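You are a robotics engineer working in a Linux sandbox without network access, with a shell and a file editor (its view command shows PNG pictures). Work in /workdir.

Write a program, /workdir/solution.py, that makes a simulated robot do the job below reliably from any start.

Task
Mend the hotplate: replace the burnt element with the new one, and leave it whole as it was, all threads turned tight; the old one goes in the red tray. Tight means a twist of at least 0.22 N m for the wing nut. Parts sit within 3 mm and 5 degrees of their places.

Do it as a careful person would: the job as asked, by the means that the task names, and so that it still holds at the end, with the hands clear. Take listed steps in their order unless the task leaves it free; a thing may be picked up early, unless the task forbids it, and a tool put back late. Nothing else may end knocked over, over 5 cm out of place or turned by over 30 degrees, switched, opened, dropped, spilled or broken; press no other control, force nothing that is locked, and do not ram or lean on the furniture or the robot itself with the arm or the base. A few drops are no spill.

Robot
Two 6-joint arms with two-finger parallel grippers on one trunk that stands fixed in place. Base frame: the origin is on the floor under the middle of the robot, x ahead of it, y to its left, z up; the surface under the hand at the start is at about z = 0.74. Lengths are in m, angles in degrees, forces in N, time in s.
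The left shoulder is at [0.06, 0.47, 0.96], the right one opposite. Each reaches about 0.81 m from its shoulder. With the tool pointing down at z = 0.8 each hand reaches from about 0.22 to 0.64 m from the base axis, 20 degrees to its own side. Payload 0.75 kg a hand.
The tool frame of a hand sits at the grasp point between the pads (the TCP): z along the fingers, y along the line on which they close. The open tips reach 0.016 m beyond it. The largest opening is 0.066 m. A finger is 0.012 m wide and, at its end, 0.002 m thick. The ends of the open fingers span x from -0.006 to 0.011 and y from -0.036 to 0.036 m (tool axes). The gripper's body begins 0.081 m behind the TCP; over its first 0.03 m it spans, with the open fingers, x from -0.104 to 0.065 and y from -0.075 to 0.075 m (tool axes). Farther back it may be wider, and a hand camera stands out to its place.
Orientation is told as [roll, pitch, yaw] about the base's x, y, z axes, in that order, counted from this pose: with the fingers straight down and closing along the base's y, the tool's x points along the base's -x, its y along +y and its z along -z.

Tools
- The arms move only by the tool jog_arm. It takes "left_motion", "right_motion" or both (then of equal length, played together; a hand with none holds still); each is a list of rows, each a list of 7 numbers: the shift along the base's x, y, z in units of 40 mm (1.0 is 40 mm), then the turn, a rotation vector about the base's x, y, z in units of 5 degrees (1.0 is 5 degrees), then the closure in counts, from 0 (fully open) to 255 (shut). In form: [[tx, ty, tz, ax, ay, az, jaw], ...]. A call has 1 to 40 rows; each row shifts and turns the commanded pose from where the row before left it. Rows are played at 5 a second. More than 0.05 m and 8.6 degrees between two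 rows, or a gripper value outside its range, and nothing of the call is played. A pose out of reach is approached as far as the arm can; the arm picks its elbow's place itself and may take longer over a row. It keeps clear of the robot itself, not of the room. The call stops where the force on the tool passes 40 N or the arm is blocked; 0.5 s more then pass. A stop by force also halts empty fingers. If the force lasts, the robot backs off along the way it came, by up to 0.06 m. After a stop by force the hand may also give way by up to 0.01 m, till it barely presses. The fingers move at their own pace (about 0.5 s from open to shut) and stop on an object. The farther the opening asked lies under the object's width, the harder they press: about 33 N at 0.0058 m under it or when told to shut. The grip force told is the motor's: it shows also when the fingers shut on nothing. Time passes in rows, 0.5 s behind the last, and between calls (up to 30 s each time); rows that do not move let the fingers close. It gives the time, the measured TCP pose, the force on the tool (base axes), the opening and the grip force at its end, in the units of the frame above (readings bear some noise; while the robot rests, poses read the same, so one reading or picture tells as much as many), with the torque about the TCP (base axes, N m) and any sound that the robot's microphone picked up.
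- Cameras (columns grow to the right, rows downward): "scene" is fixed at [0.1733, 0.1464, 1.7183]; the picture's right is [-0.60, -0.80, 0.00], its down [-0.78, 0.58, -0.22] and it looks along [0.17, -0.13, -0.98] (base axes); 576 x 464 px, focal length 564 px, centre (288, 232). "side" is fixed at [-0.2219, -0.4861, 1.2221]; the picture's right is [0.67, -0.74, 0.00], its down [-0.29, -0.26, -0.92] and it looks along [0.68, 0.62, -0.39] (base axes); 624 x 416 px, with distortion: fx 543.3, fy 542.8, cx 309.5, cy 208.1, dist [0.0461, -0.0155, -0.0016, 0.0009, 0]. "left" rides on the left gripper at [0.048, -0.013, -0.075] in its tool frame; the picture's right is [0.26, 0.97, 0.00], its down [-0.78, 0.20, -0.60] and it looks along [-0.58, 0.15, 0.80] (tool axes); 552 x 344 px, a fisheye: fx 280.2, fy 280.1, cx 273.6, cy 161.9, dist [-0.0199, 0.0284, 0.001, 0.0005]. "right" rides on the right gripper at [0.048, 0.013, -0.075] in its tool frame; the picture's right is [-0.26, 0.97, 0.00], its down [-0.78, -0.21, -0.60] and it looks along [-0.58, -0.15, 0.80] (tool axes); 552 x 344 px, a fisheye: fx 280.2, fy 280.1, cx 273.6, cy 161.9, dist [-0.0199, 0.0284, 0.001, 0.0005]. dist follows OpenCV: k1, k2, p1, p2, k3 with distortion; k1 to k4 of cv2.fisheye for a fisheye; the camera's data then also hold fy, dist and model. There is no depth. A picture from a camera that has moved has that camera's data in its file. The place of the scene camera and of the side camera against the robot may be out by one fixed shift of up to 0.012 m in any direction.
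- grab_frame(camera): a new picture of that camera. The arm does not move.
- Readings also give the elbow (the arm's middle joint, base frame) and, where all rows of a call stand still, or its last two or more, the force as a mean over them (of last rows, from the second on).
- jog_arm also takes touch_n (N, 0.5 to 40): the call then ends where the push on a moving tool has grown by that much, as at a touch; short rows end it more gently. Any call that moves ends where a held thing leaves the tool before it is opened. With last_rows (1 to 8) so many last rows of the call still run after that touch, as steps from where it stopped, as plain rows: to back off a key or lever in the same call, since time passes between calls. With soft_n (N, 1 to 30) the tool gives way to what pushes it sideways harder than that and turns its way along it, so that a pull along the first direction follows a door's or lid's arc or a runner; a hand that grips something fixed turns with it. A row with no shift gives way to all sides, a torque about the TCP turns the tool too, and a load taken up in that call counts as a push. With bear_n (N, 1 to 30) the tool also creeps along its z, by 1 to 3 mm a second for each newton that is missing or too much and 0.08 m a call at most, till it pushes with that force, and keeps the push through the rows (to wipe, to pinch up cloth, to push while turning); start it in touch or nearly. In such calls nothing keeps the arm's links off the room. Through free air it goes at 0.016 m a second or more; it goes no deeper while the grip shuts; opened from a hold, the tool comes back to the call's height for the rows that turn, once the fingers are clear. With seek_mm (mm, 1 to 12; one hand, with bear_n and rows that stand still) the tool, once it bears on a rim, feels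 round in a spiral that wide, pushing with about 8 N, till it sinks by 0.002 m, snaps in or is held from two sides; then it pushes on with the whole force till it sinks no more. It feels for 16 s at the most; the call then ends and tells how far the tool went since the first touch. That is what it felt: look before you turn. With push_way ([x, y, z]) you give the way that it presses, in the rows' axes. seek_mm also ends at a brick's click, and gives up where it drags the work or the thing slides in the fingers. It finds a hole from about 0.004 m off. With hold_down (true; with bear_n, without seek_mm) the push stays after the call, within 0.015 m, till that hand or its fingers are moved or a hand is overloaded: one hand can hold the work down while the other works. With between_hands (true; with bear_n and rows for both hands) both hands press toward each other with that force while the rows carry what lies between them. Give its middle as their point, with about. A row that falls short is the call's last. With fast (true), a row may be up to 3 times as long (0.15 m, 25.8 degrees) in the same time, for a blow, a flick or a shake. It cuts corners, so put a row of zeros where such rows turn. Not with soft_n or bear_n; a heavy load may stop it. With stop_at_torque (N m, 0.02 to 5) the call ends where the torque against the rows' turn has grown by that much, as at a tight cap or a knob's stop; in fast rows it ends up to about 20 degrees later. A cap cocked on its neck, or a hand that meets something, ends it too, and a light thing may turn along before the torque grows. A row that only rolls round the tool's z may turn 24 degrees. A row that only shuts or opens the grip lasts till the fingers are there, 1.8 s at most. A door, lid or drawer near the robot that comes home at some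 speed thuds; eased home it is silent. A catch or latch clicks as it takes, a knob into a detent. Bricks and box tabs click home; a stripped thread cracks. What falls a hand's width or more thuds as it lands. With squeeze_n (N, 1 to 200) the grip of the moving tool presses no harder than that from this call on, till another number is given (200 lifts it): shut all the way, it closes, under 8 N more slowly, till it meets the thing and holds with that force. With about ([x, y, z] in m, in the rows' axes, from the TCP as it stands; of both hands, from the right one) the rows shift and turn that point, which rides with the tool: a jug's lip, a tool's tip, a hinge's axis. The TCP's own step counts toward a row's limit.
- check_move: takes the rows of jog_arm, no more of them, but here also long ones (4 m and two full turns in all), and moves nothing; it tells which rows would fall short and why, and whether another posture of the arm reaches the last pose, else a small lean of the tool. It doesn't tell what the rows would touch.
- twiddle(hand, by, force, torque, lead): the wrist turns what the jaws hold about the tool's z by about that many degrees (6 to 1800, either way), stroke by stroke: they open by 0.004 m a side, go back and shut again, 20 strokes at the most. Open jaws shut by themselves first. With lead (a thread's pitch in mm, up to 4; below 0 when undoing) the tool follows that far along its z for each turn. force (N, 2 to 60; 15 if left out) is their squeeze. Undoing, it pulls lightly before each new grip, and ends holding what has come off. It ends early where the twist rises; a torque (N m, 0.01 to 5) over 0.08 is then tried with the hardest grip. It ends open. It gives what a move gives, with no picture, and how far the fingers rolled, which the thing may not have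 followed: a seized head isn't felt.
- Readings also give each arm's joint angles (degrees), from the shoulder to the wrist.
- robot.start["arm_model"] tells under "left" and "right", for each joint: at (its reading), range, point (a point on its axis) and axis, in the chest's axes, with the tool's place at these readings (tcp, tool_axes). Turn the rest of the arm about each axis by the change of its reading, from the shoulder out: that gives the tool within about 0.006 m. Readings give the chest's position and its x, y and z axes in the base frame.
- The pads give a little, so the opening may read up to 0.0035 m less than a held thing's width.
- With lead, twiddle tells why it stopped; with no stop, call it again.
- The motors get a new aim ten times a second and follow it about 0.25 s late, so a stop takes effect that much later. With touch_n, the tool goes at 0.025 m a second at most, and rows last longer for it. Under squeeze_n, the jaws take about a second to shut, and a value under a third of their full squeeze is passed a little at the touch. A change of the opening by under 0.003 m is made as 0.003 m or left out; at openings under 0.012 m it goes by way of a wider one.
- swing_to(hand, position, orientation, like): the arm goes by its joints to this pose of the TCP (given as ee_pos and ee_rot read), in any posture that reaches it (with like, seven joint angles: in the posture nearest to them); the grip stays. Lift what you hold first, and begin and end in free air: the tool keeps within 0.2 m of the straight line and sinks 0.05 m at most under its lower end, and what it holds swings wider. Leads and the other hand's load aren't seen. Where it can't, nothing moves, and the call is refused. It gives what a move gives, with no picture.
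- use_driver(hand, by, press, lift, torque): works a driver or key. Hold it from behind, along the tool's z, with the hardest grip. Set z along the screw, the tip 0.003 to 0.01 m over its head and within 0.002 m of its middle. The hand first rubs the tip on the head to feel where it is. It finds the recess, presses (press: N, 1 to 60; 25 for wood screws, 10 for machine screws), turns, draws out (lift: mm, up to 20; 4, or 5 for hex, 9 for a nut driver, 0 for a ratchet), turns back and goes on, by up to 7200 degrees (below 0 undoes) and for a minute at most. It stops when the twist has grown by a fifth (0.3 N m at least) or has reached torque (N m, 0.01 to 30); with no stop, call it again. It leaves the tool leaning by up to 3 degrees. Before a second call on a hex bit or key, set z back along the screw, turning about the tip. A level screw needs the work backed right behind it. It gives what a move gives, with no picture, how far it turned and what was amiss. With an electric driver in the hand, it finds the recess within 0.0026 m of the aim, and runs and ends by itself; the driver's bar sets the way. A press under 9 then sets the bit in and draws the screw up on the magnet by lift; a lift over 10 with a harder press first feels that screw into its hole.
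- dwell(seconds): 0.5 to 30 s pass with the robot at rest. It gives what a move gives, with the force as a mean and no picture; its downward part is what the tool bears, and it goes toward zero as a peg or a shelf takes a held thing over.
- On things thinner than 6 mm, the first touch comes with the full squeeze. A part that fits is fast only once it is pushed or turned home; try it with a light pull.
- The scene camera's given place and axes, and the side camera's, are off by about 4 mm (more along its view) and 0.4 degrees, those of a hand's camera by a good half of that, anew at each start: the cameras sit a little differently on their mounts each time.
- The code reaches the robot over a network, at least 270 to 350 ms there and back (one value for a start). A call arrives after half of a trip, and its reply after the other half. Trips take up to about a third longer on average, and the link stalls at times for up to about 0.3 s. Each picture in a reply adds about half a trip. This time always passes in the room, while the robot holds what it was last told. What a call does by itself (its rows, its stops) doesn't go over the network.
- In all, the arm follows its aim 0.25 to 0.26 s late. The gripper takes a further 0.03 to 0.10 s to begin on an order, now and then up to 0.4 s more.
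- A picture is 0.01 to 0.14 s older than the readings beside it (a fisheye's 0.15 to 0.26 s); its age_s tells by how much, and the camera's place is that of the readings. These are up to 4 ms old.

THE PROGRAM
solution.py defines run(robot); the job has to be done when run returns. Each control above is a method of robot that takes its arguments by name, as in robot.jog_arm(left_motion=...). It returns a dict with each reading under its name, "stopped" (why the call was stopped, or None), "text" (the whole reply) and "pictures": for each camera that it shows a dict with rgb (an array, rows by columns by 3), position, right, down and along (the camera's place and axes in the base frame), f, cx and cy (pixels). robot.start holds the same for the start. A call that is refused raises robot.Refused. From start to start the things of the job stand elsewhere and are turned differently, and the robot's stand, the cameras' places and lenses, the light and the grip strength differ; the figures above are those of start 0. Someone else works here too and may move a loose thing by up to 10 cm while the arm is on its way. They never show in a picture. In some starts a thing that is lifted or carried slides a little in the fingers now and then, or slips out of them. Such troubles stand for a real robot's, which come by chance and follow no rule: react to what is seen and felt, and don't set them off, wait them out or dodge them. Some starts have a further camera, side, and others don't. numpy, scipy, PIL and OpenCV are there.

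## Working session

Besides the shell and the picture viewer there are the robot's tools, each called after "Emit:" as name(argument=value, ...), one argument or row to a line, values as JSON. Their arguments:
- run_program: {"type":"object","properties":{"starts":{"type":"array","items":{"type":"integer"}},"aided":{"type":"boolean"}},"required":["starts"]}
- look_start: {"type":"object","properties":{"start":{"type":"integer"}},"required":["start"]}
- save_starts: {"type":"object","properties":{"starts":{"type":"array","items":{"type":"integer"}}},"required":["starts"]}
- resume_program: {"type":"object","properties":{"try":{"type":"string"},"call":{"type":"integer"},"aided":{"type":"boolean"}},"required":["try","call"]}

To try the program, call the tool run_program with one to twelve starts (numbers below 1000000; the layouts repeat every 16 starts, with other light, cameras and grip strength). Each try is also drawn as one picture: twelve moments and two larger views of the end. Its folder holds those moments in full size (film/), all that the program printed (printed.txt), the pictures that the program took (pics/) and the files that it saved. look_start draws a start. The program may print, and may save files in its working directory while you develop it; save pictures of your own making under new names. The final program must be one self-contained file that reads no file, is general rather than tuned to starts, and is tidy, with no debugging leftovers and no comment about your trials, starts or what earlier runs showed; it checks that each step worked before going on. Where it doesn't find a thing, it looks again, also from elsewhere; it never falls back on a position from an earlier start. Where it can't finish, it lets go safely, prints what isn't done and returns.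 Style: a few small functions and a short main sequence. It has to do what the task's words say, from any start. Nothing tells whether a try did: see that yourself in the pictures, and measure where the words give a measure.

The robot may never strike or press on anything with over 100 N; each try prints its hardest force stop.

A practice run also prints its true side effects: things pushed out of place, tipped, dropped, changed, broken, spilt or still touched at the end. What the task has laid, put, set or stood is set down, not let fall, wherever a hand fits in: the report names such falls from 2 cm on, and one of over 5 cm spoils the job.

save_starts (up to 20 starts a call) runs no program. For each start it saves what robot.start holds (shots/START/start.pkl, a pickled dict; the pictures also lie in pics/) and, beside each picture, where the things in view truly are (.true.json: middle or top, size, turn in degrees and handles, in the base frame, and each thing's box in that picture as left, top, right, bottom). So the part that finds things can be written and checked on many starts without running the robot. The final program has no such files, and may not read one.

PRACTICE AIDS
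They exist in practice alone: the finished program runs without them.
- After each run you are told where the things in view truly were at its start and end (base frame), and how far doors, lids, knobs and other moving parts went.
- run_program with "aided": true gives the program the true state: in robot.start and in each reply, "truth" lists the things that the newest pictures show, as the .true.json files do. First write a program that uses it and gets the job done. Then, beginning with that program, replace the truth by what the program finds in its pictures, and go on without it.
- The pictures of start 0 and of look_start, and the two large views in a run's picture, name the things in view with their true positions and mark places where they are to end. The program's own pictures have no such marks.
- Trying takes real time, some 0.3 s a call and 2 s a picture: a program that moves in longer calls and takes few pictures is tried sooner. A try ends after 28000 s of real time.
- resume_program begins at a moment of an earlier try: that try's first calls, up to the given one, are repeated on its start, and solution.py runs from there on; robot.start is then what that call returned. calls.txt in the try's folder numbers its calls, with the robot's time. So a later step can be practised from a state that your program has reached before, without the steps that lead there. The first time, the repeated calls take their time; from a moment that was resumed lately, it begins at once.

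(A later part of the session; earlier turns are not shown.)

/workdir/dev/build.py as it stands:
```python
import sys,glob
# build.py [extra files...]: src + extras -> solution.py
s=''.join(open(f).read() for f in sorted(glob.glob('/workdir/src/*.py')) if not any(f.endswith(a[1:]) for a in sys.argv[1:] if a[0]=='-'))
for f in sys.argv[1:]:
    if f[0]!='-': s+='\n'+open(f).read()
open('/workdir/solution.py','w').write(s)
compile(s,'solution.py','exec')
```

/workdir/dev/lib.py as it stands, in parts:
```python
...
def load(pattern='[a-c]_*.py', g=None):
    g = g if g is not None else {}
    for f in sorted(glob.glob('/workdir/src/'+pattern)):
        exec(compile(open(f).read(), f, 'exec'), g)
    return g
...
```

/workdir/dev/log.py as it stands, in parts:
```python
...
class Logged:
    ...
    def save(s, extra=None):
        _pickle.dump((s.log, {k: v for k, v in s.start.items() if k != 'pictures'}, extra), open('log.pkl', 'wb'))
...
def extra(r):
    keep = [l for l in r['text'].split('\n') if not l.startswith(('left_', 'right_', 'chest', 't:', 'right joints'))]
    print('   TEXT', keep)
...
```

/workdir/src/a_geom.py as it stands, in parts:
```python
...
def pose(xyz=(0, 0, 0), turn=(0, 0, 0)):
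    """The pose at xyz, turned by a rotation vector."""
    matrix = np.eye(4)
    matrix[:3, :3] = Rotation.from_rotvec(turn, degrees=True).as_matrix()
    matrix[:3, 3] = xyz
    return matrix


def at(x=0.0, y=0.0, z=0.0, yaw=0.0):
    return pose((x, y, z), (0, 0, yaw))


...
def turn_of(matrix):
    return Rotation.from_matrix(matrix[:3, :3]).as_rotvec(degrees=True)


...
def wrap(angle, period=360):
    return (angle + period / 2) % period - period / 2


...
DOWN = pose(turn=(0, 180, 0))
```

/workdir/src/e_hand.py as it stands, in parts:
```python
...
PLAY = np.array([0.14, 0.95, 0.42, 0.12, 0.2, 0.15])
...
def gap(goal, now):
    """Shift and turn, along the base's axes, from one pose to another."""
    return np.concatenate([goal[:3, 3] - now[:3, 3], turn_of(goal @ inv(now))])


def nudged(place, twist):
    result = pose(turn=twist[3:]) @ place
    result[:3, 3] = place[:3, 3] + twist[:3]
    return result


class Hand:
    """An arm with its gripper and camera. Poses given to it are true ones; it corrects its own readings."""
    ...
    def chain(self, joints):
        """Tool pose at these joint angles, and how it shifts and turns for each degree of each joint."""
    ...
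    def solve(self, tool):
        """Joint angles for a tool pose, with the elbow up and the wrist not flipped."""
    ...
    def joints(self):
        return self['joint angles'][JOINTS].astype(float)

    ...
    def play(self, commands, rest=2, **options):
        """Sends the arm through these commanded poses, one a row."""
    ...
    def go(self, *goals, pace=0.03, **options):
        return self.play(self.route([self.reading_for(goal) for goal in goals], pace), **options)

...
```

```bash
cd /workdir && grep TEXT runs/005_start0/printed.txt | cut -c1-900; python3 - <<'E'
import pickle,numpy as np
np.set_printoptions(precision=2, suppress=True, linewidth=220)
log,start,_=pickle.load(open('runs/005_start0/log.pkl','rb'))
for n,kw,r in log:
    if r.get('stopped') and 'force on the' in r['stopped']: print(r['t'],r['stopped'])
    if n=='jog_arm' and 120<r['t']<164:
        m=np.array(kw['left_motion']); print(r['t'],len(m),m[:,:6].sum(0)*([40]*3+[5]*3),r['left_ee_pos'],r['left_ee_rot'],r['left_joint angles'])
print([r for n,kw,r in log if r.get('t')==141.8][0]['text'])
E
```

```text
   TEXT ["left joints allow a turn about the tool's z of: [190.0, -150.0]", 'stops so far: 1, the hardest at 46 N', "stopped in row 20 (left hand): the force on the tool changed by as much as was asked; the commanded pose now lies on the row's line, as far along as the tool got"]
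   TEXT ["left joints allow a turn about the tool's z of: [190.0, -160.0]", 'stops so far: 1, the hardest at 46 N', "stopped in row 11 (left hand): the force on the tool changed by as much as was asked; the commanded pose now lies on the row's line, as far along as the tool got"]
29.1 stopped in row 2 (left hand): the force on the tool passed its limit at 46 N (the readings are from after the stop); the commanded pose is now the measured one
55.9 stopped in row 20 (left hand): the force on the tool changed by as much as was asked; the commanded pose now lies on the row's line, as far along as the tool got
111.9 stopped in row 11 (left hand): the force on the tool changed by as much as was asked; the commanded pose now lies on the row's line, as far along as the tool got
121.3 5 [-0.13 -1.87 76.59 -0.53  0.1  -0.81] [0.4938, 0.347, 0.8715] [-3.7, 2.4, 5.0] [14.0, 26.1, 0.0, 90.1, 4.7, 65.0, 17.0]
123.5 7 [-99.12 -91.18 -16.79   1.25   0.82   0.52] [0.398, 0.2559, 0.8627] [-2.2, 2.2, 5.4] [30.8, 18.2, 0.0, 104.9, 3.7, 57.4, 34.2]
129.7 24 [   1.11   -1.17  -36.22  -10.86   -7.37 -179.11] [0.401, 0.2541, 0.8396] [0.3, -7.8, -173.9] [30.0, 24.4, 0.0, 100.4, 5.5, 61.4, -146.8]
131.3 4 [-11.65  -2.95  -7.59  -2.73  -4.94   0.35] [0.3876, 0.2521, 0.8208] [2.4, -4.6, -174.3] [31.2, 22.9, 0.0, 107.3, 5.9, 52.2, -146.8]
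132.7 3 [ 6.9  -1.29  3.52  0.13 -1.34  0.58] [0.3904, 0.2521, 0.8214] [2.3, -3.7, -173.9] [31.4, 22.8, 0.0, 107.3, 5.2, 51.6, -145.8]
134.1 3 [-1.04  2.85 -0.06  0.45  0.62  0.56] [0.3904, 0.2536, 0.8223] [1.7, -3.8, -173.2] [31.4, 22.7, 0.0, 107.1, 4.6, 52.1, -144.7]
135.4 3 [-4.31  0.97 -3.31 -0.26  0.52 -0.45] [0.3892, 0.2526, 0.8217] [2.2, -4.0, -173.7] [31.3, 22.7, 0.0, 107.3, 5.3, 51.9, -145.7]
136.8 3 [ 4.48 -1.24  3.5   0.07 -0.52  0.28] [0.39, 0.2533, 0.8222] [2.1, -3.8, -173.5] [31.3, 22.7, 0.0, 107.3, 5.1, 51.9, -145.4]
138.8 5 [0 0 0 0 0 0] [0.3901, 0.2529, 0.8225] [2.1, -3.8, -173.4] [31.4, 22.6, 0.0, 107.2, 5.0, 51.9, -145.2]
141.8 11 [  0.     0.     0.6   -6.76  14.5  179.29] [0.3894, 0.2552, 0.8212] [-4.0, -2.3, 6.7] [32.3, 19.6, 0.0, 112.8, 2.4, 43.3, 37.1]
143.8 5 [0 0 0 0 0 0] [0.3913, 0.2532, 0.8229] [-4.7, -2.8, 7.0] [32.3, 19.4, 0.0, 112.8, 2.7, 42.7, 37.2]
146.8 11 [   0.      0.      0.      6.76  -14.5  -179.29] [0.395, 0.2526, 0.8357] [3.1, -2.3, -172.8] [31.1, 20.8, 0.0, 107.1, 4.9, 52.1, -144.8]
148.8 3 [ 5.6   1.61  4.52  2.39  5.57 -1.9 ] [0.4003, 0.2522, 0.8406] [0.2, -7.4, -175.1] [30.4, 24.2, 0.0, 100.5, 5.0, 61.3, -147.4]
150.4 4 [-12.    -2.25  -7.63  -2.75  -4.69   0.64] [0.3876, 0.2527, 0.8222] [2.3, -4.5, -174.7] [31.3, 22.7, 0.0, 107.3, 5.7, 52.4, -146.9]
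151.8 3 [ 6.89 -1.74  3.23  0.13 -1.34  0.39] [0.3913, 0.2524, 0.8232] [2.1, -3.5, -174.2] [31.4, 22.6, 0.0, 107.0, 4.8, 51.9, -145.8]
153.2 3 [-7.55  3.72 -3.78  0.6   1.46  0.19] [0.3892, 0.2531, 0.8232] [1.8, -3.9, -174.2] [31.5, 22.6, 0.0, 107.1, 4.8, 52.4, -145.7]
155.2 5 [0 0 0 0 0 0] [0.3888, 0.2529, 0.8233] [1.8, -4.0, -174.1] [31.5, 22.6, 0.0, 107.2, 4.8, 52.4, -145.6]
158.2 11 [  0.     0.     0.6   -3.52  13.26 179.48] [0.39, 0.2555, 0.8231] [-4.5, -2.8, 6.2] [32.1, 19.1, 0.0, 113.2, 2.7, 42.8, 36.3]
160.2 5 [0 0 0 0 0 0] [0.3878, 0.2543, 0.8233] [-4.3, -2.5, 6.1] [32.4, 19.1, 0.0, 113.2, 2.7, 43.2, 36.5]
163.2 11 [   0.      0.      0.      3.52  -13.26 -179.48] [0.3881, 0.2535, 0.8339] [2.5, -3.2, -173.7] [31.4, 20.6, 0.0, 107.9, 4.9, 52.6, -145.3]
t: 141.8
left_ee_pos: [0.3894, 0.2552, 0.8212]
left_ee_rot: [-4.0, -2.3, 6.7]
left_contact_force: [1.3, -1.3, 0.4]
left_mean force: [1.92, -0.33, -0.07]
left_moment: [0.27, 0.21, 0.01]
left_grip_width: 0.0368
left_gripper_force: 33.4
left_joint angles: [32.3, 19.6, 0.0, 112.8, 2.4, 43.3, 37.1]
left_elbow: [0.1919, 0.3861, 1.223]
right_ee_pos: [0.2991, -0.3521, 1.0046]
right_ee_rot: [-0.4, 0.9, -0.2]
right_contact_force: [0.0, -0.1, 0.7]
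right_mean force: [-0.41, 0.01, 0.09]
right_moment: [0.01, 0.0, 0.01]
right_grip_width: 0.0659
right_gripper_force: 0.0
right_joint angles: [26.2, -15.7, 0.0, 117.4, 0.1, 79.3, 26.3]
right_elbow: [0.0391, -0.4811, 1.265]
left joints allow a turn about the tool's z of: [210.0, -130.0]
chest position: [-0.0002, 0.0002, 0.96]
chest axes: [[1.0, 0.0, 0.0001], [0.0, 1.0, -0.0001], [-0.0001, 0.0001, 1.0]]
stops so far: 1, the hardest at 46 N
```

```bash
cd /workdir && cat > tmp/k2.py <<'E'
import sys,pickle; sys.path.insert(0,'dev')
from lib import *
load('[a-e]_*.py',g=globals())
np.set_printoptions(precision=2, suppress=True, linewidth=220)
def read(r,side='left'):
    turn = Rotation.from_euler('xyz', r[side+'_ee_rot'], degrees=True).as_rotvec(degrees=True)
    return pose(r[side+'_ee_pos'], turn) @ DOWN
for run in sys.argv[1:]:
    d=pickle.load(open(f'runs/{run}/log.pkl','rb')); log,start=d[0],d[1]
    if 'left_ee_rot' not in start: start=pickle.load(open(f"shots/{run.split('start')[1]}/start.pkl",'rb'))
    r0=read(start); cmd=at(*r0[:3,3],0)@DOWN
    print(run,start['left_ee_rot'],start['left_ee_pos'],start['left_joint angles'])
    for e in log:
        name,kw,r=e[:3]
        if name!='jog_arm' or 'left_motion' not in kw: continue
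        for row in kw['left_motion']:
            cmd=nudged(cmd,np.array(row[:6])*([.04]*3+[5]*3))
        if r['stopped']: break
        print(r['t'],'cmd',cmd[:3,3]*1000,turn_of(cmd@DOWN),'gap',gap(cmd,read(r))*([1000]*3+[1]*3),r['left_joint angles'])
E
python3 tmp/k2.py 003_start1 | sed 's/  */ /g' | head -45
```

```text
003_start1 [0.4, 0.5, 0.0] [0.3696, 0.2498, 1.0833] [35.5, 4.7, 0.0, 79.7, 0.0, 96.3, 35.4]Traceback (most recent call last):
  File "/workdir/tmp/k2.py", line 14, in <module>
    name,kw,r=e[:3]
              ~^^^^
KeyError: slice(None, 3, None)
```

```bash
cd /workdir && python3 - <<'E'
import pickle
d=pickle.load(open('runs/003_start1/log.pkl','rb'))
print(type(d),len(d)); print(type(d[0])); 
e=d[0] if isinstance(d,list) else d[0][0]
print({k:(type(v) if k not in('name',) else v) for k,v in e.items()})
print({k:(type(v) if k not in('name',) else v) for k,v in d[3].items()})
E
```

```text
<class 'tuple'> 3
<class 'list'>
{'side': <class 'str'>, 'p': <class 'numpy.ndarray'>, 'R': <class 'numpy.ndarray'>, 'jaw': <class 'int'>, 'tag': <class 'str'>, 'r': <class 'dict'>}Traceback (most recent call last):
  File "<stdin>", line 6, in <module>
IndexError: tuple index out of range
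```

```bash
cd /workdir && cat > tmp/k2.py <<'E'
import sys,pickle; sys.path.insert(0,'dev')
from lib import *
load('[a-e]_*.py',g=globals())
np.set_printoptions(precision=2, suppress=True, linewidth=220)
def read(r,side='left'):
    turn = Rotation.from_euler('xyz', r[side+'_ee_rot'], degrees=True).as_rotvec(degrees=True)
    return pose(r[side+'_ee_pos'], turn) @ DOWN
for run in sys.argv[1:]:
    d=pickle.load(open(f'runs/{run}/log.pkl','rb')); log=d[0]
    for e in log:
        if e['side']!='left' or 'left_ee_rot' not in e['r']: continue
        cmd=np.eye(4); cmd[:3,:3]=e['R']; cmd[:3,3]=e['p']; r=e['r']
        if cmd[2,2]>0: cmd=cmd@DOWN
        print(r['t'],e['tag'],'cmd',cmd[:3,3]*1000,turn_of(cmd@DOWN).round(),'gap',gap(cmd,read(r))*([1000]*3+[1]*3),r['left_joint angles'],r['stopped'])
E
python3 tmp/k2.py 003_start1 | sed 's/  */ /g' | head -45
```

```text
5.4 view cmd [260. 130. 958.] [ 0. -0. 0.] gap [ 2.4 0.3 -5.3 0.4 0.6 0. ] [60.0, 8.6, 0.0, 97.9, -0.3, 73.0, 60.1] None
8.0 view cmd [280. 130. 878.] [ 0. -0. 0.] gap [ 3.2 0.6 -5.9 0.5 0.7 0. ] [57.7, 16.1, 0.0, 103.6, -0.4, 59.7, 57.8] None
10.3 view cmd [260. 160. 838.] [ 0. -0. 0.] gap [ 2.8 -3.9 2.5 -0.8 0. 0. ] [57.4, 16.0, 0.0, 115.0, -0.4, 49.7, 57.7] None
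13.0 view cmd [250. 160. 838.] [ 0. -25. 0.] gap [ 1.6 -3.9 3.5 -1.27 0.21 0.01] [71.5, 13.2, 0.0, 124.9, -38.3, 41.3, 100.3] None
16.6 view cmd [290. 210. 848.] [-24. 9. -39.] gap [ 5.5 -2. -3.7 0.36 -0.04 0. ] [34.6, 12.4, 0.0, 121.4, 32.1, 53.2, -26.6] None
20.1 view cmd [360. 220. 848.] [-20. 20. -88.] gap [ 3.2 -1.9 -2.4 0.51 -1.2 -0.59] [32.6, 30.3, 0.0, 91.8, 14.5, 80.4, -62.3] None
22.8 view cmd [360. 200. 928.] [ -0. -0. -90.] gap [ 1.4 -2.1 6.3 -0.4 -2.5 0.09] [41.3, 14.3, 0.0, 98.3, 1.4, 69.7, -49.4] None
30.0 view cmd [360. 60. 928.] [ 0. -0. 90.] gap [ 1.9 -1.5 0. -1.7 0.1 0.1] [54.3, 33.3, 0.0, 66.4, -1.1, 81.6, 144.3] None
32.6 roll cmd [360. 160. 898.] [ 0. -0. 90.] gap [ 5.2 -0.6 9.4 -2.7 -1.1 0.07] [46.8, 21.6, 0.0, 93.9, -1.1, 67.2, 137.2] None
35.7 roll cmd [360. 160. 898.] [ 0. -0. 50.] gap [ 4.4 -1.5 10.1 -2.02 -0.39 -0.02] [46.7, 21.1, 0.0, 94.8, -1.1, 65.8, 97.2] None
38.8 roll cmd [360. 160. 898.] [ 0. -0. 10.] gap [ 3.7 -1.5 9.9 -1.13 -0.5 0.1 ] [46.3, 20.8, 0.0, 95.3, -0.5, 65.2, 56.4] None
41.9 roll cmd [360. 160. 898.] [ -0. -0. -30.] gap [ 4. -1.7 9.5 -0.69 -0.99 0.2 ] [46.0, 20.7, 0.0, 95.3, 0.3, 65.2, 15.7] None
45.0 roll cmd [360. 160. 898.] [ -0. -0. -70.] gap [ 5.8 -2.2 8.9 -0.56 -1.69 0.09] [45.9, 20.6, 0.0, 95.3, 0.9, 65.7, -24.6] None
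48.0 roll cmd [360. 160. 898.] [ -0. -0. -110.] gap [ 5.2 -3.2 5.8 -0.75 -2.07 -0.2 ] [45.7, 20.6, 0.0, 94.7, 1.0, 66.8, -64.5] None
51.0 roll cmd [360. 160. 898.] [ -0. -0. -150.] gap [ 4.4 -2.7 2.1 -1.23 -1.87 -0.08] [45.9, 20.6, 0.0, 93.9, 0.5, 67.7, -104.3] None
54.0 nut cmd [390. 198. 843.] [ -0. -0. -120.] gap [ 2.5 0.5 -5.7 0.22 -1.4 0.61] [39.3, 24.0, 0.0, 98.6, 1.2, 58.4, -82.0] None
57.7 nut cmd [390. 198. 843.] [ -0. -0. -60.] gap [ 3.7 -0.8 -0.9 0.42 -1.14 0.4 ] [39.2, 24.0, 0.0, 99.6, 1.2, 57.0, -21.9] None
60.8 nut cmd [390. 198. 843.] [ -0. -0. -20.] gap [ 2.9 -2.2 2. 0.18 -0.39 0.6 ] [39.3, 24.1, 0.0, 100.2, 0.5, 56.0, 18.4] None
64.3 nut cmd [390. 198. 843.] [ 0. -0. 30.] gap [ 4.2 -1.4 2.5 -0.6 0.23 0.3 ] [39.9, 24.1, 0.0, 100.4, -0.6, 55.8, 70.0] None
66.9 small cmd [391.51 196.41 879.53] [ 0. -0. 0.] gap [ 6.61 -2.99 13.03 -1.02 -0.98 0.16] [40.0, 21.9, 0.0, 98.1, -0.5, 61.2, 40.3] None
69.0 small cmd [396.27 200.68 871.85] [-1. -0. 0.] gap [ 3.67 -1.62 5.55 -0.59 -0.54 0.13] [38.7, 21.8, 0.0, 98.3, 0.4, 59.8, 38.4] None
70.7 small cmd [385.09 199. 863.22] [-1. -0. -0.] gap [ 2.99 -3.6 6.72 -0.72 -0.78 0.38] [39.6, 21.8, 0.0, 100.5, 0.1, 58.1, 39.0] None
72.0 small cmd [388.21 202.87 863.88] [ 1. -0. 0.] gap [ 5.71 -3.53 7.18 -0.34 -0.77 0.25] [39.7, 21.8, 0.0, 100.5, -1.0, 58.8, 40.1] None
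73.5 small cmd [399.59 202.54 851.73] [-1. -0. 0.] gap [ 6.59 -3.46 -1.57 -0.05 -0.12 0.25] [38.3, 22.6, 0.0, 99.9, 0.5, 57.0, 37.8] None
75.9 small cmd [392.67 200.34 855.66] [0. 0. 0.] gap [ 4.17 -3.26 2.16 0.28 0.05 0.35] [39.0, 22.6, 0.0, 99.8, 0.0, 57.8, 38.9] None
77.2 small cmd [389.26 199.12 864.06] [ 1. -1. 1.] gap [ 5.96 -4.28 10.56 -0.74 -1.09 0.16] [40.1, 22.6, 0.0, 99.8, -1.4, 58.9, 41.7] None
78.7 small cmd [394.86 201.91 866.83] [-0. 1. 1.] gap [ 6.76 -3.99 7.83 -0.6 -0.69 0.19] [38.5, 22.6, 0.0, 98.6, 1.0, 60.4, 39.1] None
80.4 small cmd [415.02 216.52 873.62] [-1. -0. 0.] gap [ 6.92 -3.08 8.02 -0.44 -0.81 0.26] [35.4, 22.5, 0.0, 97.3, 1.0, 60.6, 35.1] None
82.4 small cmd [402.36 212.54 874.51] [ 0. -1. -0.] gap [ 4.56 -3.26 10.41 -0.62 -1.02 0.13] [37.3, 21.9, 0.0, 98.6, -0.9, 60.3, 37.1] None
83.9 small cmd [396.91 203.5 882.99] [-0. 0. -0.] gap [ 6.31 -4.8 13.19 -1.05 -1.26 0.23] [38.2, 21.6, 0.0, 97.8, 0.5, 62.2, 37.5] None
85.7 small cmd [401.17 207.13 882.3 ] [-2. 0. 0.] gap [ 4.87 -2.37 10. -0.84 -0.87 0.39] [37.2, 21.3, 0.0, 97.8, 1.3, 61.3, 36.6] None
87.1 small cmd [409.87 196.98 910.8 ] [-1. -0. 1.] gap [ 5.17 -3.52 11.8 -0.91 -1.27 0.06] [37.8, 21.3, 0.0, 92.1, 0.6, 67.2, 38.1] None
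89.2 small cmd [404.1 205.29 899.09] [-0. -0. -1.] gap [ 3.5 -0.81 10.49 -0.76 -1.15 0.04] [37.6, 21.1, 0.0, 94.6, 0.4, 65.2, 36.6] None
91.0 small cmd [394.76 205.63 893.25] [ 1. -1. 1.] gap [ 3.26 -2.17 9.25 -0.47 -1.14 0.38] [38.7, 20.4, 0.0, 96.7, -0.8, 64.2, 39.8] None
92.3 small cmd [392.18 209.64 883.08] [-1. 0. 1.] gap [ 4.38 -0.76 9.18 -0.7 -0.83 0.03] [38.1, 20.3, 0.0, 99.0, 0.6, 61.7, 38.6] None
94.0 small cmd [393.46 199.12 854.41] [-1. 0. 1.] gap [ 1.56 -1.68 -4.79 0.21 0.45 -0.01] [38.7, 22.2, 0.0, 99.3, 1.0, 57.7, 38.8] None
96.2 small cmd [391.77 194.49 863.73] [-1. -1. 0.] gap [ 4.17 -2.61 3.93 -0.29 -0.4 0.23] [39.6, 22.2, 0.0, 99.0, 0.5, 58.3, 39.6] None
97.5 small cmd [382.24 197.09 861.52] [ 0. -0. 0.] gap [ 3.84 -1.31 7.42 -0.62 -0.45 0.14] [40.6, 22.2, 0.0, 100.3, -0.3, 58.3, 40.7] None
99.0 small cmd [387.34 194.33 871.99] [1. 1. 1.] gap [ 6.84 -1.47 7.59 -0.69 -0.62 0.63] [40.6, 22.2, 0.0, 98.1, -0.2, 61.4, 40.8] None
100.7 small cmd [397.59 205.56 872.15] [-1. -0. -1.] gap [ 4.99 -1.14 9.45 -0.71 -0.99 0.27] [38.0, 22.1, 0.0, 98.5, 0.9, 59.9, 36.7] None
102.7 small cmd [389.62 204.32 867.5 ] [-1. -1. 0.] gap [ 4.02 -2.78 8.4 -0.42 -1.03 0.49] [38.7, 21.3, 0.0, 100.7, 0.5, 58.1, 38.1] None
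104.1 small cmd [391.17 207.72 867.56] [1. 1. 1.] gap [ 6.57 -2.08 3.76 -0.37 -0.22 0.41] [38.7, 21.3, 0.0, 99.7, -0.1, 60.7, 39.1] None
105.8 small cmd [381.36 209.72 869.73] [0. 0. 0.] gap [ 4.46 -2.68 8.43 -0.7 -0.84 0.18] [39.2, 20.2, 0.0, 102.0, -0.1, 59.3, 39.2] None
107.4 small cmd [387.78 201.89 834.98] [-0. -1. 1.] gap [ 3.38 -1.41 -3.42 0.12 -0.06 0.16] [39.5, 23.4, 0.0, 102.0, -0.1, 54.2, 40.1] None
109.4 small cmd [387.29 201.06 839.79] [-0. -0. -1.] gap [ 4.49 -1.34 1.49 0.04 0.09 0.06] [39.5, 23.4, 0.0, 102.0, 0.4, 54.4, 38.1] None
```

```bash
cd /workdir && cat > dev/x3.py <<'E'
def run(robot):
    robot=Logged(robot)
    try: main(robot)
    finally: robot.save()
def err(h,tag):
    q=h.solve(h.read()); qc=h.solve(h.command)
    print(f"[{h.reply['t']}] {tag} read {h.read()[:3,3]*1000} gap {gap(h.command,h.read())*([1000]*3+[1]*3)} e {wrap(qc-q)} F {h['contact_force']} M {h['moment']} stop {h.reply['stopped']}")
def main(robot):
    L,R=Hand(robot,'left'),Hand(robot,'right')
    for h,s in ((L,1),(R,-1)):
        h.reply=robot.swing_to(hand=h.side,position=[.3,.4*s,1.0],orientation=[0,0,0]); extra(h.reply)
        h.command=at(.3,.4*s,1.0)@DOWN; err(h,'swung')
    h=L
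    for yaw in (90,0,-90,-170,-90,0):
        h.go(at(.3,.4,1.0,yaw)@DOWN); err(h,f'yaw {yaw}')
    for h,s in ((L,1),(R,-1)):
      for x,y in ((.28,.4),(.35,.25),(.42,.15),(.47,.08)):
        for z in (.93,.88,.93):
            h.go(at(x,y*s,z)@DOWN); err(h,f'{x,y,z}')
      h.go(at(.3,.4*s,1.0)@DOWN)
    h=L
    h.go(at(.42,.15,.9)@DOWN)
    rng=np.random.default_rng(0)
    for k in range(40):
        j=[2,2,2,2,1,1,1,1,0,0,0,0,4,4,4,4,3,3,3,3][k%20]; d=np.zeros(6); d[j]=[1,.15,-1,-.15][k%4]*(PLAY[j]*3 if k%2==0 else 2)
        a=h.solve(h.read()); n=1 if k<20 else 5
        t=h.chain(h.joints())[1]@d
        h.play([nudged(h.command,t*(i+1)/n) for i in range(n)]); print('j',j,n,'asked',d[j],'moved',h.solve(h.read())-a,'e',wrap(h.solve(h.command)-h.solve(h.read())))
E
python3 dev/build.py dev/log.py dev/x3.py
```

```text
(no output)
```

Emit:
run_program(
  starts=[1,2],
)

```text
start 1: the program ran to its end; ended at 157 s after 75 calls; force stops 0; side effects: none; picture: runs/006_start1/film.png
truly, at the start (base frame, m): new element middle [0.389, -0.09, 0.774], turned -90.0 degrees; plate cover middle [0.39, 0.13, 0.808], turned -90.0 degrees; wing nut middle [0.39, 0.198, 0.806], turned -90.0 degrees; wing nut middle [0.39, 0.062, 0.806], turned -90.0 degrees; burnt element middle [0.359, 0.13, 0.788], turned -90.0 degrees; hot tray top [0.37, -0.237, 0.756], turned -90.0 degrees; red tray middle [0.37, -0.237, 0.767], turned -90.0 degrees; hotplate middle [0.37, 0.13, 0.783], turned -90.0 degrees; repair board middle [0.35, 0.13, 0.754], turned -90.0 degrees; hotplate leaflet middle [0.677, 0.077, 0.873], turned -94.0 degrees
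truly, at the end (base frame, m): new element middle [0.389, -0.09, 0.774], turned -90.0 degrees; plate cover middle [0.39, 0.13, 0.808], turned -90.0 degrees; wing nut middle [0.39, 0.198, 0.806], turned -90.0 degrees; wing nut middle [0.39, 0.062, 0.806], turned -90.0 degrees; burnt element middle [0.359, 0.13, 0.788], turned -90.0 degrees; hot tray top [0.37, -0.237, 0.756], turned -90.0 degrees; hotplate middle [0.37, 0.13, 0.783], turned -90.0 degrees; repair board middle [0.35, 0.13, 0.754], turned -90.0 degrees; hotplate leaflet middle [0.677, 0.077, 0.873], turned -94.0 degrees; red tray middle [0.37, -0.237, 0.767], turned -90.0 degrees
d 0.36 moved [-0.05  0.05 -0.18  0.39 -0.2  -0.07] e [-0.13 -2.16 -0.15  0.14 -0.32 -0.01]
j 3 1 asked 0.3 moved [-0.02 -0.09  0.13  0.32 -0.3   0.08] e [-0.1  -2.07 -0.28  0.11 -0.02 -0.07]
j 3 1 asked -0.36 moved [-0.02  0.01 -0.05 -0.08  0.11 -0.09] e [-0.09 -2.08 -0.22 -0.16 -0.13  0.  ]
j 3 1 asked -0.3 moved [-0.02 -0.13  0.27  0.01 -0.28  0.07] e [-0.06 -1.95 -0.49 -0.47  0.14 -0.09]
j 2 5 asked 1.26 moved [-0.03 -0.01  1.03 -0.44  0.02 -0.01] e [-0.03 -1.99 -0.21 -0.03  0.13 -0.07]
j 2 5 asked 0.3 moved [-0.01 -0.05  0.05 -0.    0.   -0.01] e [-0.02 -1.95  0.05 -0.03  0.13 -0.06]
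j 2 5 asked -1.26 moved [-0.    0.02 -0.73 -0.13  0.28 -0.05] e [-0.02 -1.9  -0.54  0.1  -0.15 -0.01]
j 2 5 asked -0.3 moved [ 0.01 -0.1  -0.36 -0.04 -0.04  0.03] e [-0.02 -1.79 -0.5   0.15 -0.11 -0.05]
j 1 5 asked 2.8499999999999996 moved [ 0.01  1.2  -0.05  0.01 -0.09 -0.02] e [-0.03 -0.21 -0.36  0.14 -0.04 -0.02]
j 1 5 asked 0.3 moved [-0.01  0.17  0.04  0.07 -0.13 -0.04] e [-0.02 -0.08 -0.4   0.07  0.09  0.01]
j 1 5 asked -2.8499999999999996 moved [ 0.02 -0.54 -0.06 -0.03 -0.04  0.05] e [-0.04 -2.24 -0.55  0.1   0.19 -0.03]
j 1 5 asked -0.3 moved [-0.   -0.07 -0.02  0.07  0.16 -0.03] e [-0.03 -2.44 -0.57  0.03  0.04 -0.  ]
j 0 5 asked 0.42000000000000004 moved [ 0.24 -0.08  0.01  0.01 -0.07 -0.06] e [ 0.14 -2.36 -0.58  0.02  0.12  0.05]
j 0 5 asked 0.3 moved [ 0.26 -0.03 -0.1  -0.07  0.05  0.08] e [ 0.18 -2.33 -0.49  0.09  0.07 -0.03]
j 0 5 asked -0.42000000000000004 moved [-0.09 -0.12  0.04  0.   -0.06 -0.08] e [-0.15 -2.22 -0.53  0.09  0.13  0.05]
j 0 5 asked -0.3 moved [-0.1  -0.06 -0.09 -0.14  0.15  0.15] e [-0.35 -2.15 -0.44  0.23 -0.02 -0.1 ]
j 4 5 asked 0.6000000000000001 moved [-0.18 -0.07  0.01  0.08 -0.01 -0.01] e [-0.17 -2.09 -0.46  0.14  0.6  -0.08]
j 4 5 asked 0.3 moved [ 0.01 -0.03 -0.1  -0.03  0.55  0.01] e [-0.18 -2.06 -0.36  0.17  0.36 -0.09]
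j 4 5 asked -0.6000000000000001 moved [-0.04 -0.1   0.02  0.03 -0.48 -0.03] e [-0.14 -1.95 -0.37  0.14  0.22 -0.06]
j 4 5 asked -0.3 moved [-0.02 -0.02 -0.03 -0.    0.05 -0.02] e [-0.12 -1.93 -0.34  0.14 -0.13 -0.04]
j 3 5 asked 0.36 moved [-0.02 -0.02 -0.01  0.08 -0.04 -0.04] e [-0.1  -1.91 -0.33  0.42 -0.09  0.02]
j 3 5 asked 0.3 moved [-0.02  0.01 -0.14  0.77  0.03  0.14] e [-0.08 -1.92 -0.18 -0.05 -0.12 -0.1 ]
j 3 5 asked -0.36 moved [-0.09 -0.08  0.09 -0.37 -0.1  -0.07] e [ 0.01 -1.84 -0.27 -0.03 -0.02 -0.05]
j 3 5 asked -0.3 moved [ 0.05 -0.03 -0.06 -0.44  0.06  0.19] e [-0.04 -1.82 -0.22  0.11 -0.08 -0.26]

start 2: the program ran to its end; ended at 152 s after 75 calls; force stops 0; side effects: none; picture: runs/006_start2/film.png
truly, at the start (base frame, m): new element middle [0.355, 0.017, 0.774], turned -74.0 degrees; plate cover middle [0.39, 0.23, 0.808], turned -90.0 degrees; wing nut middle [0.39, 0.298, 0.806], turned -90.0 degrees; wing nut middle [0.39, 0.162, 0.806], turned -90.0 degrees; burnt element middle [0.359, 0.23, 0.788], turned -90.0 degrees; hot tray top [0.37, -0.137, 0.756], turned -90.0 degrees; red tray middle [0.37, -0.137, 0.767], turned -90.0 degrees; hotplate middle [0.37, 0.23, 0.783], turned -90.0 degrees; repair board middle [0.35, 0.23, 0.754], turned -90.0 degrees; hotplate leaflet middle [0.667, 0.219, 0.873], turned -91.0 degrees
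truly, at the end (base frame, m): new element middle [0.355, 0.017, 0.774], turned -74.0 degrees; plate cover middle [0.39, 0.23, 0.808], turned -90.0 degrees; wing nut middle [0.39, 0.298, 0.806], turned -90.0 degrees; wing nut middle [0.39, 0.162, 0.806], turned -90.0 degrees; burnt element middle [0.359, 0.23, 0.788], turned -90.0 degrees; hot tray top [0.37, -0.137, 0.756], turned -90.0 degrees; hotplate middle [0.37, 0.23, 0.783], turned -90.0 degrees; repair board middle [0.35, 0.23, 0.754], turned -90.0 degrees; hotplate leaflet middle [0.667, 0.219, 0.873], turned -91.0 degrees; red tray middle [0.37, -0.137, 0.767], turned -90.0 degrees
d 0.36 moved [ 0.03 -0.05  0.1   0.35 -0.59  0.22] e [-0.04 -2.03 -0.41  0.13  0.09 -0.02]
j 3 1 asked 0.3 moved [ 0.01 -0.02  0.02  0.    0.    0.1 ] e [-0.04 -2.01 -0.43  0.42  0.09 -0.11]
j 3 1 asked -0.36 moved [ 0.    0.01 -0.06 -0.    0.05 -0.1 ] e [-0.05 -2.02 -0.37  0.07  0.04 -0.04]
j 3 1 asked -0.3 moved [-0.04 -0.04  0.02  0.    0.01  0.06] e [-0.01 -1.98 -0.39 -0.23  0.03 -0.11]
j 2 5 asked 1.26 moved [ 0.02 -0.09  1.1  -0.13 -0.09  0.04] e [-0.03 -1.94 -0.18 -0.1   0.12 -0.15]
j 2 5 asked 0.3 moved [-0.06 -0.08  0.14 -0.09  0.01 -0.13] e [ 0.02 -1.87 -0.01 -0.02  0.12 -0.03]
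j 2 5 asked -1.26 moved [-0.01  0.01 -0.75 -0.12  0.31  0.05] e [ 0.03 -1.81 -0.59  0.11 -0.2  -0.07]
j 2 5 asked -0.3 moved [-0.02 -0.09 -0.39  0.09  0.13 -0.04] e [ 0.05 -1.71 -0.51  0.01 -0.33 -0.03]
j 1 5 asked 2.8499999999999996 moved [-0.02  1.32  0.04 -0.06 -0.37 -0.02] e [ 0.06 -0.23 -0.48  0.07  0.03 -0.01]
j 1 5 asked 0.3 moved [ 0.03  0.38  0.04  0.05 -0.07 -0.  ] e [ 0.03 -0.32 -0.52  0.02  0.09 -0.01]
j 1 5 asked -2.8499999999999996 moved [-0.04 -0.49 -0.17  0.02  0.23 -0.03] e [ 0.07 -2.5  -0.61 -0.01 -0.06  0.02]
j 1 5 asked -0.3 moved [-0.01 -0.23 -0.06  0.02  0.01 -0.01] e [ 0.08 -2.54 -0.58 -0.02 -0.06  0.03]
j 0 5 asked 0.42000000000000004 moved [ 0.44 -0.1   0.   -0.13 -0.05  0.18] e [ 0.06 -2.44 -0.59  0.11 -0.   -0.16]
j 0 5 asked 0.3 moved [ 0.37 -0.06 -0.15 -0.07  0.13  0.09] e [-0.01 -2.38 -0.45  0.18 -0.13 -0.25]
j 0 5 asked -0.42000000000000004 moved [-0.32 -0.08 -0.16 -0.01  0.09 -0.32] e [-0.1  -2.3  -0.3   0.18 -0.22  0.07]
j 0 5 asked -0.3 moved [-0.38 -0.06  0.02  0.15 -0.09 -0.13] e [-0.02 -2.24 -0.32  0.03 -0.13  0.2 ]
j 4 5 asked 0.6000000000000001 moved [ 0.01 -0.01  0.22 -0.01 -0.07  0.01] e [-0.02 -2.24 -0.55  0.04  0.56  0.2 ]
j 4 5 asked 0.3 moved [-0.   -0.13  0.16 -0.02  0.26 -0.  ] e [-0.02 -2.11 -0.71  0.06  0.61  0.2 ]
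j 4 5 asked -0.6000000000000001 moved [-0.01 -0.02 -0.35 -0.06  0.15  0.02] e [-0.01 -2.09 -0.36  0.12 -0.15  0.18]
j 4 5 asked -0.3 moved [ 0.02 -0.09  0.09  0.02 -0.28  0.12] e [-0.03 -1.99 -0.44  0.09 -0.18  0.06]
j 3 5 asked 0.36 moved [-0.03 -0.05 -0.    0.08 -0.02 -0.05] e [-0.   -1.94 -0.44  0.37 -0.17  0.14]
j 3 5 asked 0.3 moved [-0.01  0.01 -0.08  0.53  0.03  0.02] e [ 0.01 -1.96 -0.35  0.14 -0.2   0.13]
j 3 5 asked -0.36 moved [-0.06 -0.06  0.01  0.08 -0.01  0.02] e [ 0.06 -1.89 -0.36 -0.3  -0.19  0.09]
j 3 5 asked -0.3 moved [ 0.01 -0.06 -0.01 -0.37 -0.03  0.03] e [ 0.05 -1.84 -0.35 -0.23 -0.16  0.04]
```

```bash
cd /workdir && head -56 runs/006_start1/printed.txt | cut -c1-250 | sed 's/  */ /g; s/ M \[.*//'; head -10 runs/006_start2/printed.txt | cut -c1-250 | sed 's/  */ /g; s/ M \[.*//'
```

```text
 TEXT []
[1.8] swung read [300.4 399.2 995.1] gap [-0.4 0.8 4.9 -0.3 -1.3 0.1] e [-0.09 -1.24 0.1 -0.08 -0.19 0.03] F [ 7.2 -2.6 2.6]
 TEXT []
[4.0] swung read [ 301.2 -398.3 995.2] gap [-1.2 -1.7 4.8 0.4 -1.4 -0. ] e [-0.28 -1.52 0.36 -0.02 -0.3 -0.27] F [7.4 3.6 3.3]
[7.5] yaw 90 read [299.7 400.1 994.2] gap [ 0.3 -0.1 5.8 -0.31 -1.4 0.6 ] e [ 0.07 -1.17 -0.14 -0.09 -0.12 0.69] F [ 6.8 -2.6 2.4]
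[11.0] yaw 0 read [299.5 400. 994.2] gap [ 0.5 0. 5.8 -0.3 -1.3 -0.1] e [ 0.03 -1.07 -0.22 -0.08 -0.04 -0.05] F [ 3. -1.8 -0.4]
[14.6] yaw -90 read [299.4 400.4 994.4] gap [ 0.6 -0.4 5.6 -0.4 -1.3 -0.2] e [ 0.04 -1.04 -0.21 0.02 -0.11 -0.17] F [ 1.3 -0.2 -2.5]
[17.9] yaw -170 read [299.5 400.8 994.6] gap [ 0.5 -0.8 5.4 -0.38 -1.29 0.11] e [ 0.13 -1.01 -0.19 0.01 -0.13 0.24] F [ 3.4 -0.9 -1.1]
[21.2] yaw -90 read [299.4 400.6 994.7] gap [ 0.6 -0.6 5.3 -0.3 -1.2 -0. ] e [ 0.13 -0.93 -0.25 -0.05 -0.06 0.14] F [ 2.4 0. -1.3]
[24.7] yaw 0 read [299.2 400.3 994.7] gap [ 0.8 -0.3 5.3 -0.4 -1.2 0. ] e [-0.02 -0.93 -0.25 0.05 -0.09 -0.03] F [ 4.1 -0.2 0.2]
[26.5] (0.28, 0.4, 0.93) read [279.8 400.3 929.8] gap [ 0.2 -0.3 0.2 -0.2 -0.2 0. ] e [-0.06 -0.14 0.08 0.14 -0.19 -0.12] F [-0.1 0.1 4. ]
[28.3] (0.28, 0.4, 0.88) read [280.6 400.5 879.6] gap [-0.6 -0.5 0.4 -0.2 -0.2 -0.1] e [ 0.05 -0.31 0.2 0.16 -0.15 -0.15] F [ 0.3 -0.8 4.6]
[30.0] (0.28, 0.4, 0.93) read [277.5 401. 922.3] gap [ 2.5 -1. 7.7 -0.7 -1.7 0.01] e [-0.08 -1.55 -0.33 0.16 0.04 -0.15] F [ 0.7 -0.7 -6.6]
[32.5] (0.35, 0.25, 0.93) read [348.6 252. 926.6] gap [ 1.4 -2. 3.4 -0.6 -0.6 0. ] e [ 0.05 -0.37 -0.22 0.13 -0.25 0.01] F [-7.3 5.9 -2.4]
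[34.2] (0.35, 0.25, 0.88) read [351.2 250.4 880.9] gap [-1.2 -0.4 -0.9 -0.4 -0.2 -0.1] e [ 0.06 -0.25 0.56 0.23 -0.72 -0.17] F [ 0.5 -0.3 4.3]
[35.9] (0.35, 0.25, 0.93) read [346.2 253.3 914. ] gap [ 3.8 -3.3 16. -1.7 -2. 0.03] e [-0.03 -2.01 -0.7 0.16 0.1 -0.07] F [ 0.7 0.9 -6.3]
[38.2] (0.42, 0.15, 0.93) read [418.9 152.9 923.4] gap [ 1.1 -2.9 6.6 -0.7 -0.6 0. ] e [ 0.12 -0.42 -0.61 0.13 0.12 0.09] F [-8.7 8.2 -2.1]
[39.9] (0.42, 0.15, 0.88) read [420.1 150.4 877.9] gap [-0.1 -0.4 2.1 -0.5 -0.4 0. ] e [-0. -0.53 0.48 0.12 -0.58 -0.04] F [1.9 0. 4.1]
[41.6] (0.42, 0.15, 0.93) read [416.5 152.4 905.4] gap [ 3.5 -2.4 24.6 -2.2 -2.3 0.04] e [-0.11 -2.7 -0.4 0.11 -0.08 -0.1 ] F [ 0.3 -0.4 -5.1]
[43.5] (0.47, 0.08, 0.93) read [469. 82.1 923. ] gap [ 1. -2.1 7. -0.8 -0.8 -0.09] e [ 0.07 -0.58 -0.25 0.03 -0.3 -0.02] F [-15.1 14.2 -3.2]
[45.2] (0.47, 0.08, 0.88) read [468.9 81.2 874.8] gap [ 1.1 -1.2 5.2 -0.7 -0.6 -0.1] e [-0.02 -0.69 0.31 0.09 -0.54 -0.13] F [ 2.9 -2. 3.4]
[46.9] (0.47, 0.08, 0.93) read [468.6 81.1 917.1] gap [ 1.4 -1.1 12.9 -1.2 -1.1 0.01] e [-0.06 -1.38 0.13 0.11 -0.37 -0.04] F [-11.7 10.2 -3.2]
[52.7] (0.28, 0.4, 0.93) read [ 278.8 -400.1 930.1] gap [ 1.2 0.1 -0.1 0.1 -0. -0. ] e [-0.15 0.23 -0.17 0.11 -0.08 -0.2 ] F [ 0.7 -0.5 5.2]
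[54.4] (0.28, 0.4, 0.88) read [ 281. -399.8 882.5] gap [-1. -0.2 -2.5 -0. -0. -0.1] e [ 0.03 0.18 0.43 0. -0.61 0.13] F [0.3 1.5 5.1]
[56.1] (0.28, 0.4, 0.93) read [ 275.5 -401.5 921.2] gap [ 4.5 1.5 8.8 0.6 -1.8 -0.01] e [-0.01 -1.3 -0.78 0.03 0.19 -0.01] F [-0.4 0.4 -7. ]
[58.6] (0.35, 0.25, 0.93) read [ 346.5 -252.1 925.3] gap [ 3.5 2.1 4.7 0.5 -0.6 -0.1] e [-0.09 -0.14 -0.8 0.04 0.16 -0. ] F [-6.5 -5.8 -2.8]
[60.3] (0.35, 0.25, 0.88) read [ 350.9 -249.1 879.4] gap [-0.9 -0.9 0.6 0.2 -0.1 -0.1] e [-0.08 -0.38 0.41 0.12 -0.23 -0.05] F [1.6 1.3 4.8]
[62.0] (0.35, 0.25, 0.93) read [ 345.8 -253. 914. ] gap [ 4.2 3. 16. 1.6 -2. -0.03] e [-0.06 -1.96 -0.78 0.07 0.18 -0.06] F [ 0.5 1.2 -6.9]
[64.3] (0.42, 0.15, 0.93) read [ 416.9 -153.8 922.8] gap [ 3.1 3.8 7.2 0.7 -0.7 -0. ] e [ 0.07 -0.09 -1.28 0.06 0.38 0.06] F [-10.8 -8.9 -2.7]
[66.0] (0.42, 0.15, 0.88) read [ 419. -151.8 877.9] gap [ 1. 1.8 2.1 0.4 -0.3 -0.1] e [ 0.04 -0.11 -0.24 0.11 -0.14 0.1 ] F [2.8 2.3 4.5]
[67.7] (0.42, 0.15, 0.93) read [ 415.8 -154.5 906.4] gap [ 4.2 4.5 23.6 2.2 -2.3 -0.04] e [ 0.02 -2.26 -0.95 0.12 0.03 0.03] F [-1.9 -1.4 -5.9]
[69.6] (0.47, 0.08, 0.93) read [468.9 -82.8 922. ] gap [ 1.1 2.8 8. 0.9 -0.8 -0.01] e [ 0.09 -0.43 -0.72 0.1 -0.05 0.1 ] F [-15.9 -15.7 -3.8]
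[71.3] (0.47, 0.08, 0.88) read [470.8 -80.8 875.7] gap [-0.8 0.8 4.3 0.5 -0.4 -0.1] e [ 0.08 -0.88 0.84 0.09 -0.6 0.18] F [3.8 2.8 3.6]
[73.0] (0.47, 0.08, 0.93) read [469.8 -81.7 922.2] gap [ 0.2 1.7 7.8 0.8 -0.7 -0. ] e [ 0.08 -0.83 0.06 0.1 -0.3 0.09] F [-15. -15. -3.7]
j 2 1 asked 1.26 moved [ 0.02 0.04 0.8 0.1 0.02 -0.02] e [ 0.03 -0.44 -0. 0.12 -0.13 0.01]
j 2 1 asked 0.3 moved [ 0.03 -0. 0.21 -0.01 -0.07 0.03] e [ 0. -0.44 0.09 0.12 -0.07 -0.02]
j 2 1 asked -1.26 moved [-0. 0.03 -0.44 0.02 -0.01 -0.1 ] e [ 0. -0.44 -0.75 0.1 -0.06 0.08]
j 2 1 asked -0.3 moved [ 0.04 0.07 -0.69 -0.04 0.13 0.06] e [-0.03 -0.5 -0.36 0.14 -0.19 0.02]
j 1 1 asked 2.8499999999999996 moved [ 0.01 2.88 -0.08 0.06 -0.03 0.04] e [-0.05 -0.49 -0.38 0.08 -0.11 -0.01]
j 1 1 asked 0.3 moved [-0.01 0.05 -0.06 0.02 -0.27 -0. ] e [-0.04 -0.24 -0.31 0.07 0.16 -0.01]
j 1 1 asked -2.8499999999999996 moved [ 0.03 -0.03 -0.46 -0.01 0.63 -0.07] e [-0.08 -2.9 -0.08 0.08 -0.39 0.06]
j 1 1 asked -0.3 moved [ 0. -0.59 -0.03 0.04 -0.09 -0.09] e [-0.08 -2.59 -0.1 0.04 -0.29 0.15]
j 0 1 asked 0.42000000000000004 moved [ 0.3 -0.03 0.02 -0.06 -0.06 0.22] e [ 0.04 -2.55 -0.12 0.1 -0.23 -0.07]
j 0 1 asked 0.3 moved [ 0.24 -0.1 0.02 0.01 -0.07 0.04] e [ 0.1 -2.45 -0.14 0.09 -0.16 -0.12]
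j 0 1 asked -0.42000000000000004 moved [-0.1 -0.03 0.05 -0. -0.16 -0.2 ] e [-0.22 -2.42 -0.2 0.09 -0. 0.08]
j 0 1 asked -0.3 moved [-0.17 -0.12 0.13 -0.14 -0.02 0.18] e [-0.35 -2.29 -0.33 0.23 0.02 -0.1 ]
j 4 1 asked 0.6000000000000001 moved [-0.18 -0.07 0.05 0.07 0.1 -0.01] e [-0.17 -2.23 -0.38 0.16 0.53 -0.09]
j 4 1 asked 0.3 moved [-0. -0.04 0.02 0.04 0.67 -0.03] e [-0.16 -2.19 -0.4 0.12 0.17 -0.05]
j 4 1 asked -0.6000000000000001 moved [ 0. -0.02 -0.07 0.01 -0.05 0. ] e [-0.16 -2.16 -0.33 0.12 -0.4 -0.06]
j 4 1 asked -0.3 moved [ 0.02 -0.05 0.01 -0.06 -0.18 0.05] e [-0.18 -2.11 -0.33 0.18 -0.52 -0.1 ]
j 3 1 asked 0.36 moved [-0.05 0.05 -0.18 0.39 -0.2 -0.07] e [-0.13 -2.16 -0.15 0.14 -0.32 -0.01]
j 3 1 asked 0.3 moved [-0.02 -0.09 0.13 0.32 -0.3 0.08] e [-0.1 -2.07 -0.28 0.11 -0.02 -0.07]
j 3 1 asked -0.36 moved [-0.02 0.01 -0.05 -0.08 0.11 -0.09] e [-0.09 -2.08 -0.22 -0.16 -0.13 0. ]
j 3 1 asked -0.3 moved [-0.02 -0.13 0.27 0.01 -0.28 0.07] e [-0.06 -1.95 -0.49 -0.47 0.14 -0.09]
j 2 5 asked 1.26 moved [-0.03 -0.01 1.03 -0.44 0.02 -0.01] e [-0.03 -1.99 -0.21 -0.03 0.13 -0.07]
j 2 5 asked 0.3 moved [-0.01 -0.05 0.05 -0. 0. -0.01] e [-0.02 -1.95 0.05 -0.03 0.13 -0.06]
 TEXT []
[1.4] swung read [301.7 400.7 994.7] gap [-1.7 -0.7 5.3 -0.4 -1.4 0.1] e [ 0.26 -1.5 0.25 0. -0.2 0.37] F [ 8.1 -1. 2.7]
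 TEXT []
[4.1] swung read [ 301.3 -398.9 995.7] gap [-1.3 -1.1 4.3 0.5 -1.2 -0.11] e [-0.27 -1.37 0.33 0.14 -0.26 -0.19] F [8.4 3.3 3.5]
[7.5] yaw 90 read [300.2 400.2 994.4] gap [-0.2 -0.2 5.6 -0.4 -1.4 0.3] e [ 0.06 -1.27 -0.02 0. -0.17 0.35] F [ 4.7 -1.5 0.8]
[10.9] yaw 0 read [300.1 400. 994.2] gap [-0.1 0. 5.8 -0.3 -1.3 0. ] e [ 0.07 -1.18 -0.13 -0.08 -0.02 0.09] F [ 6.3 -2.9 0.7]
[14.4] yaw -90 read [299.9 400.1 994. ] gap [ 0.1 -0.1 6. -0.29 -1.3 -0.5 ] e [ 0.08 -1.15 -0.19 -0.09 0.01 -0.4 ] F [ 4.2 -2.8 0.3]
[17.6] yaw -170 read [299.9 400.4 994.2] gap [ 0.1 -0.4 5.8 -0.28 -1.27 -0.49] e [ 0.15 -1.1 -0.2 -0.09 0. -0.32] F [ 4.7 -1.7 0.1]
[20.8] yaw -90 read [299.7 400.4 994.4] gap [ 0.3 -0.4 5.6 -0.4 -1.2 0.1] e [ 0.03 -1.03 -0.22 0.05 -0.02 0.11] F [ 3.3 -0.3 -0.6]
[24.3] yaw 0 read [299.8 400.3 994.8] gap [ 0.2 -0.3 5.2 -0.3 -1.2 0.1] e [ 0.09 -1.02 -0.15 -0.04 -0.07 0.2 ] F [ 1.8 -0.3 -0.3]
```

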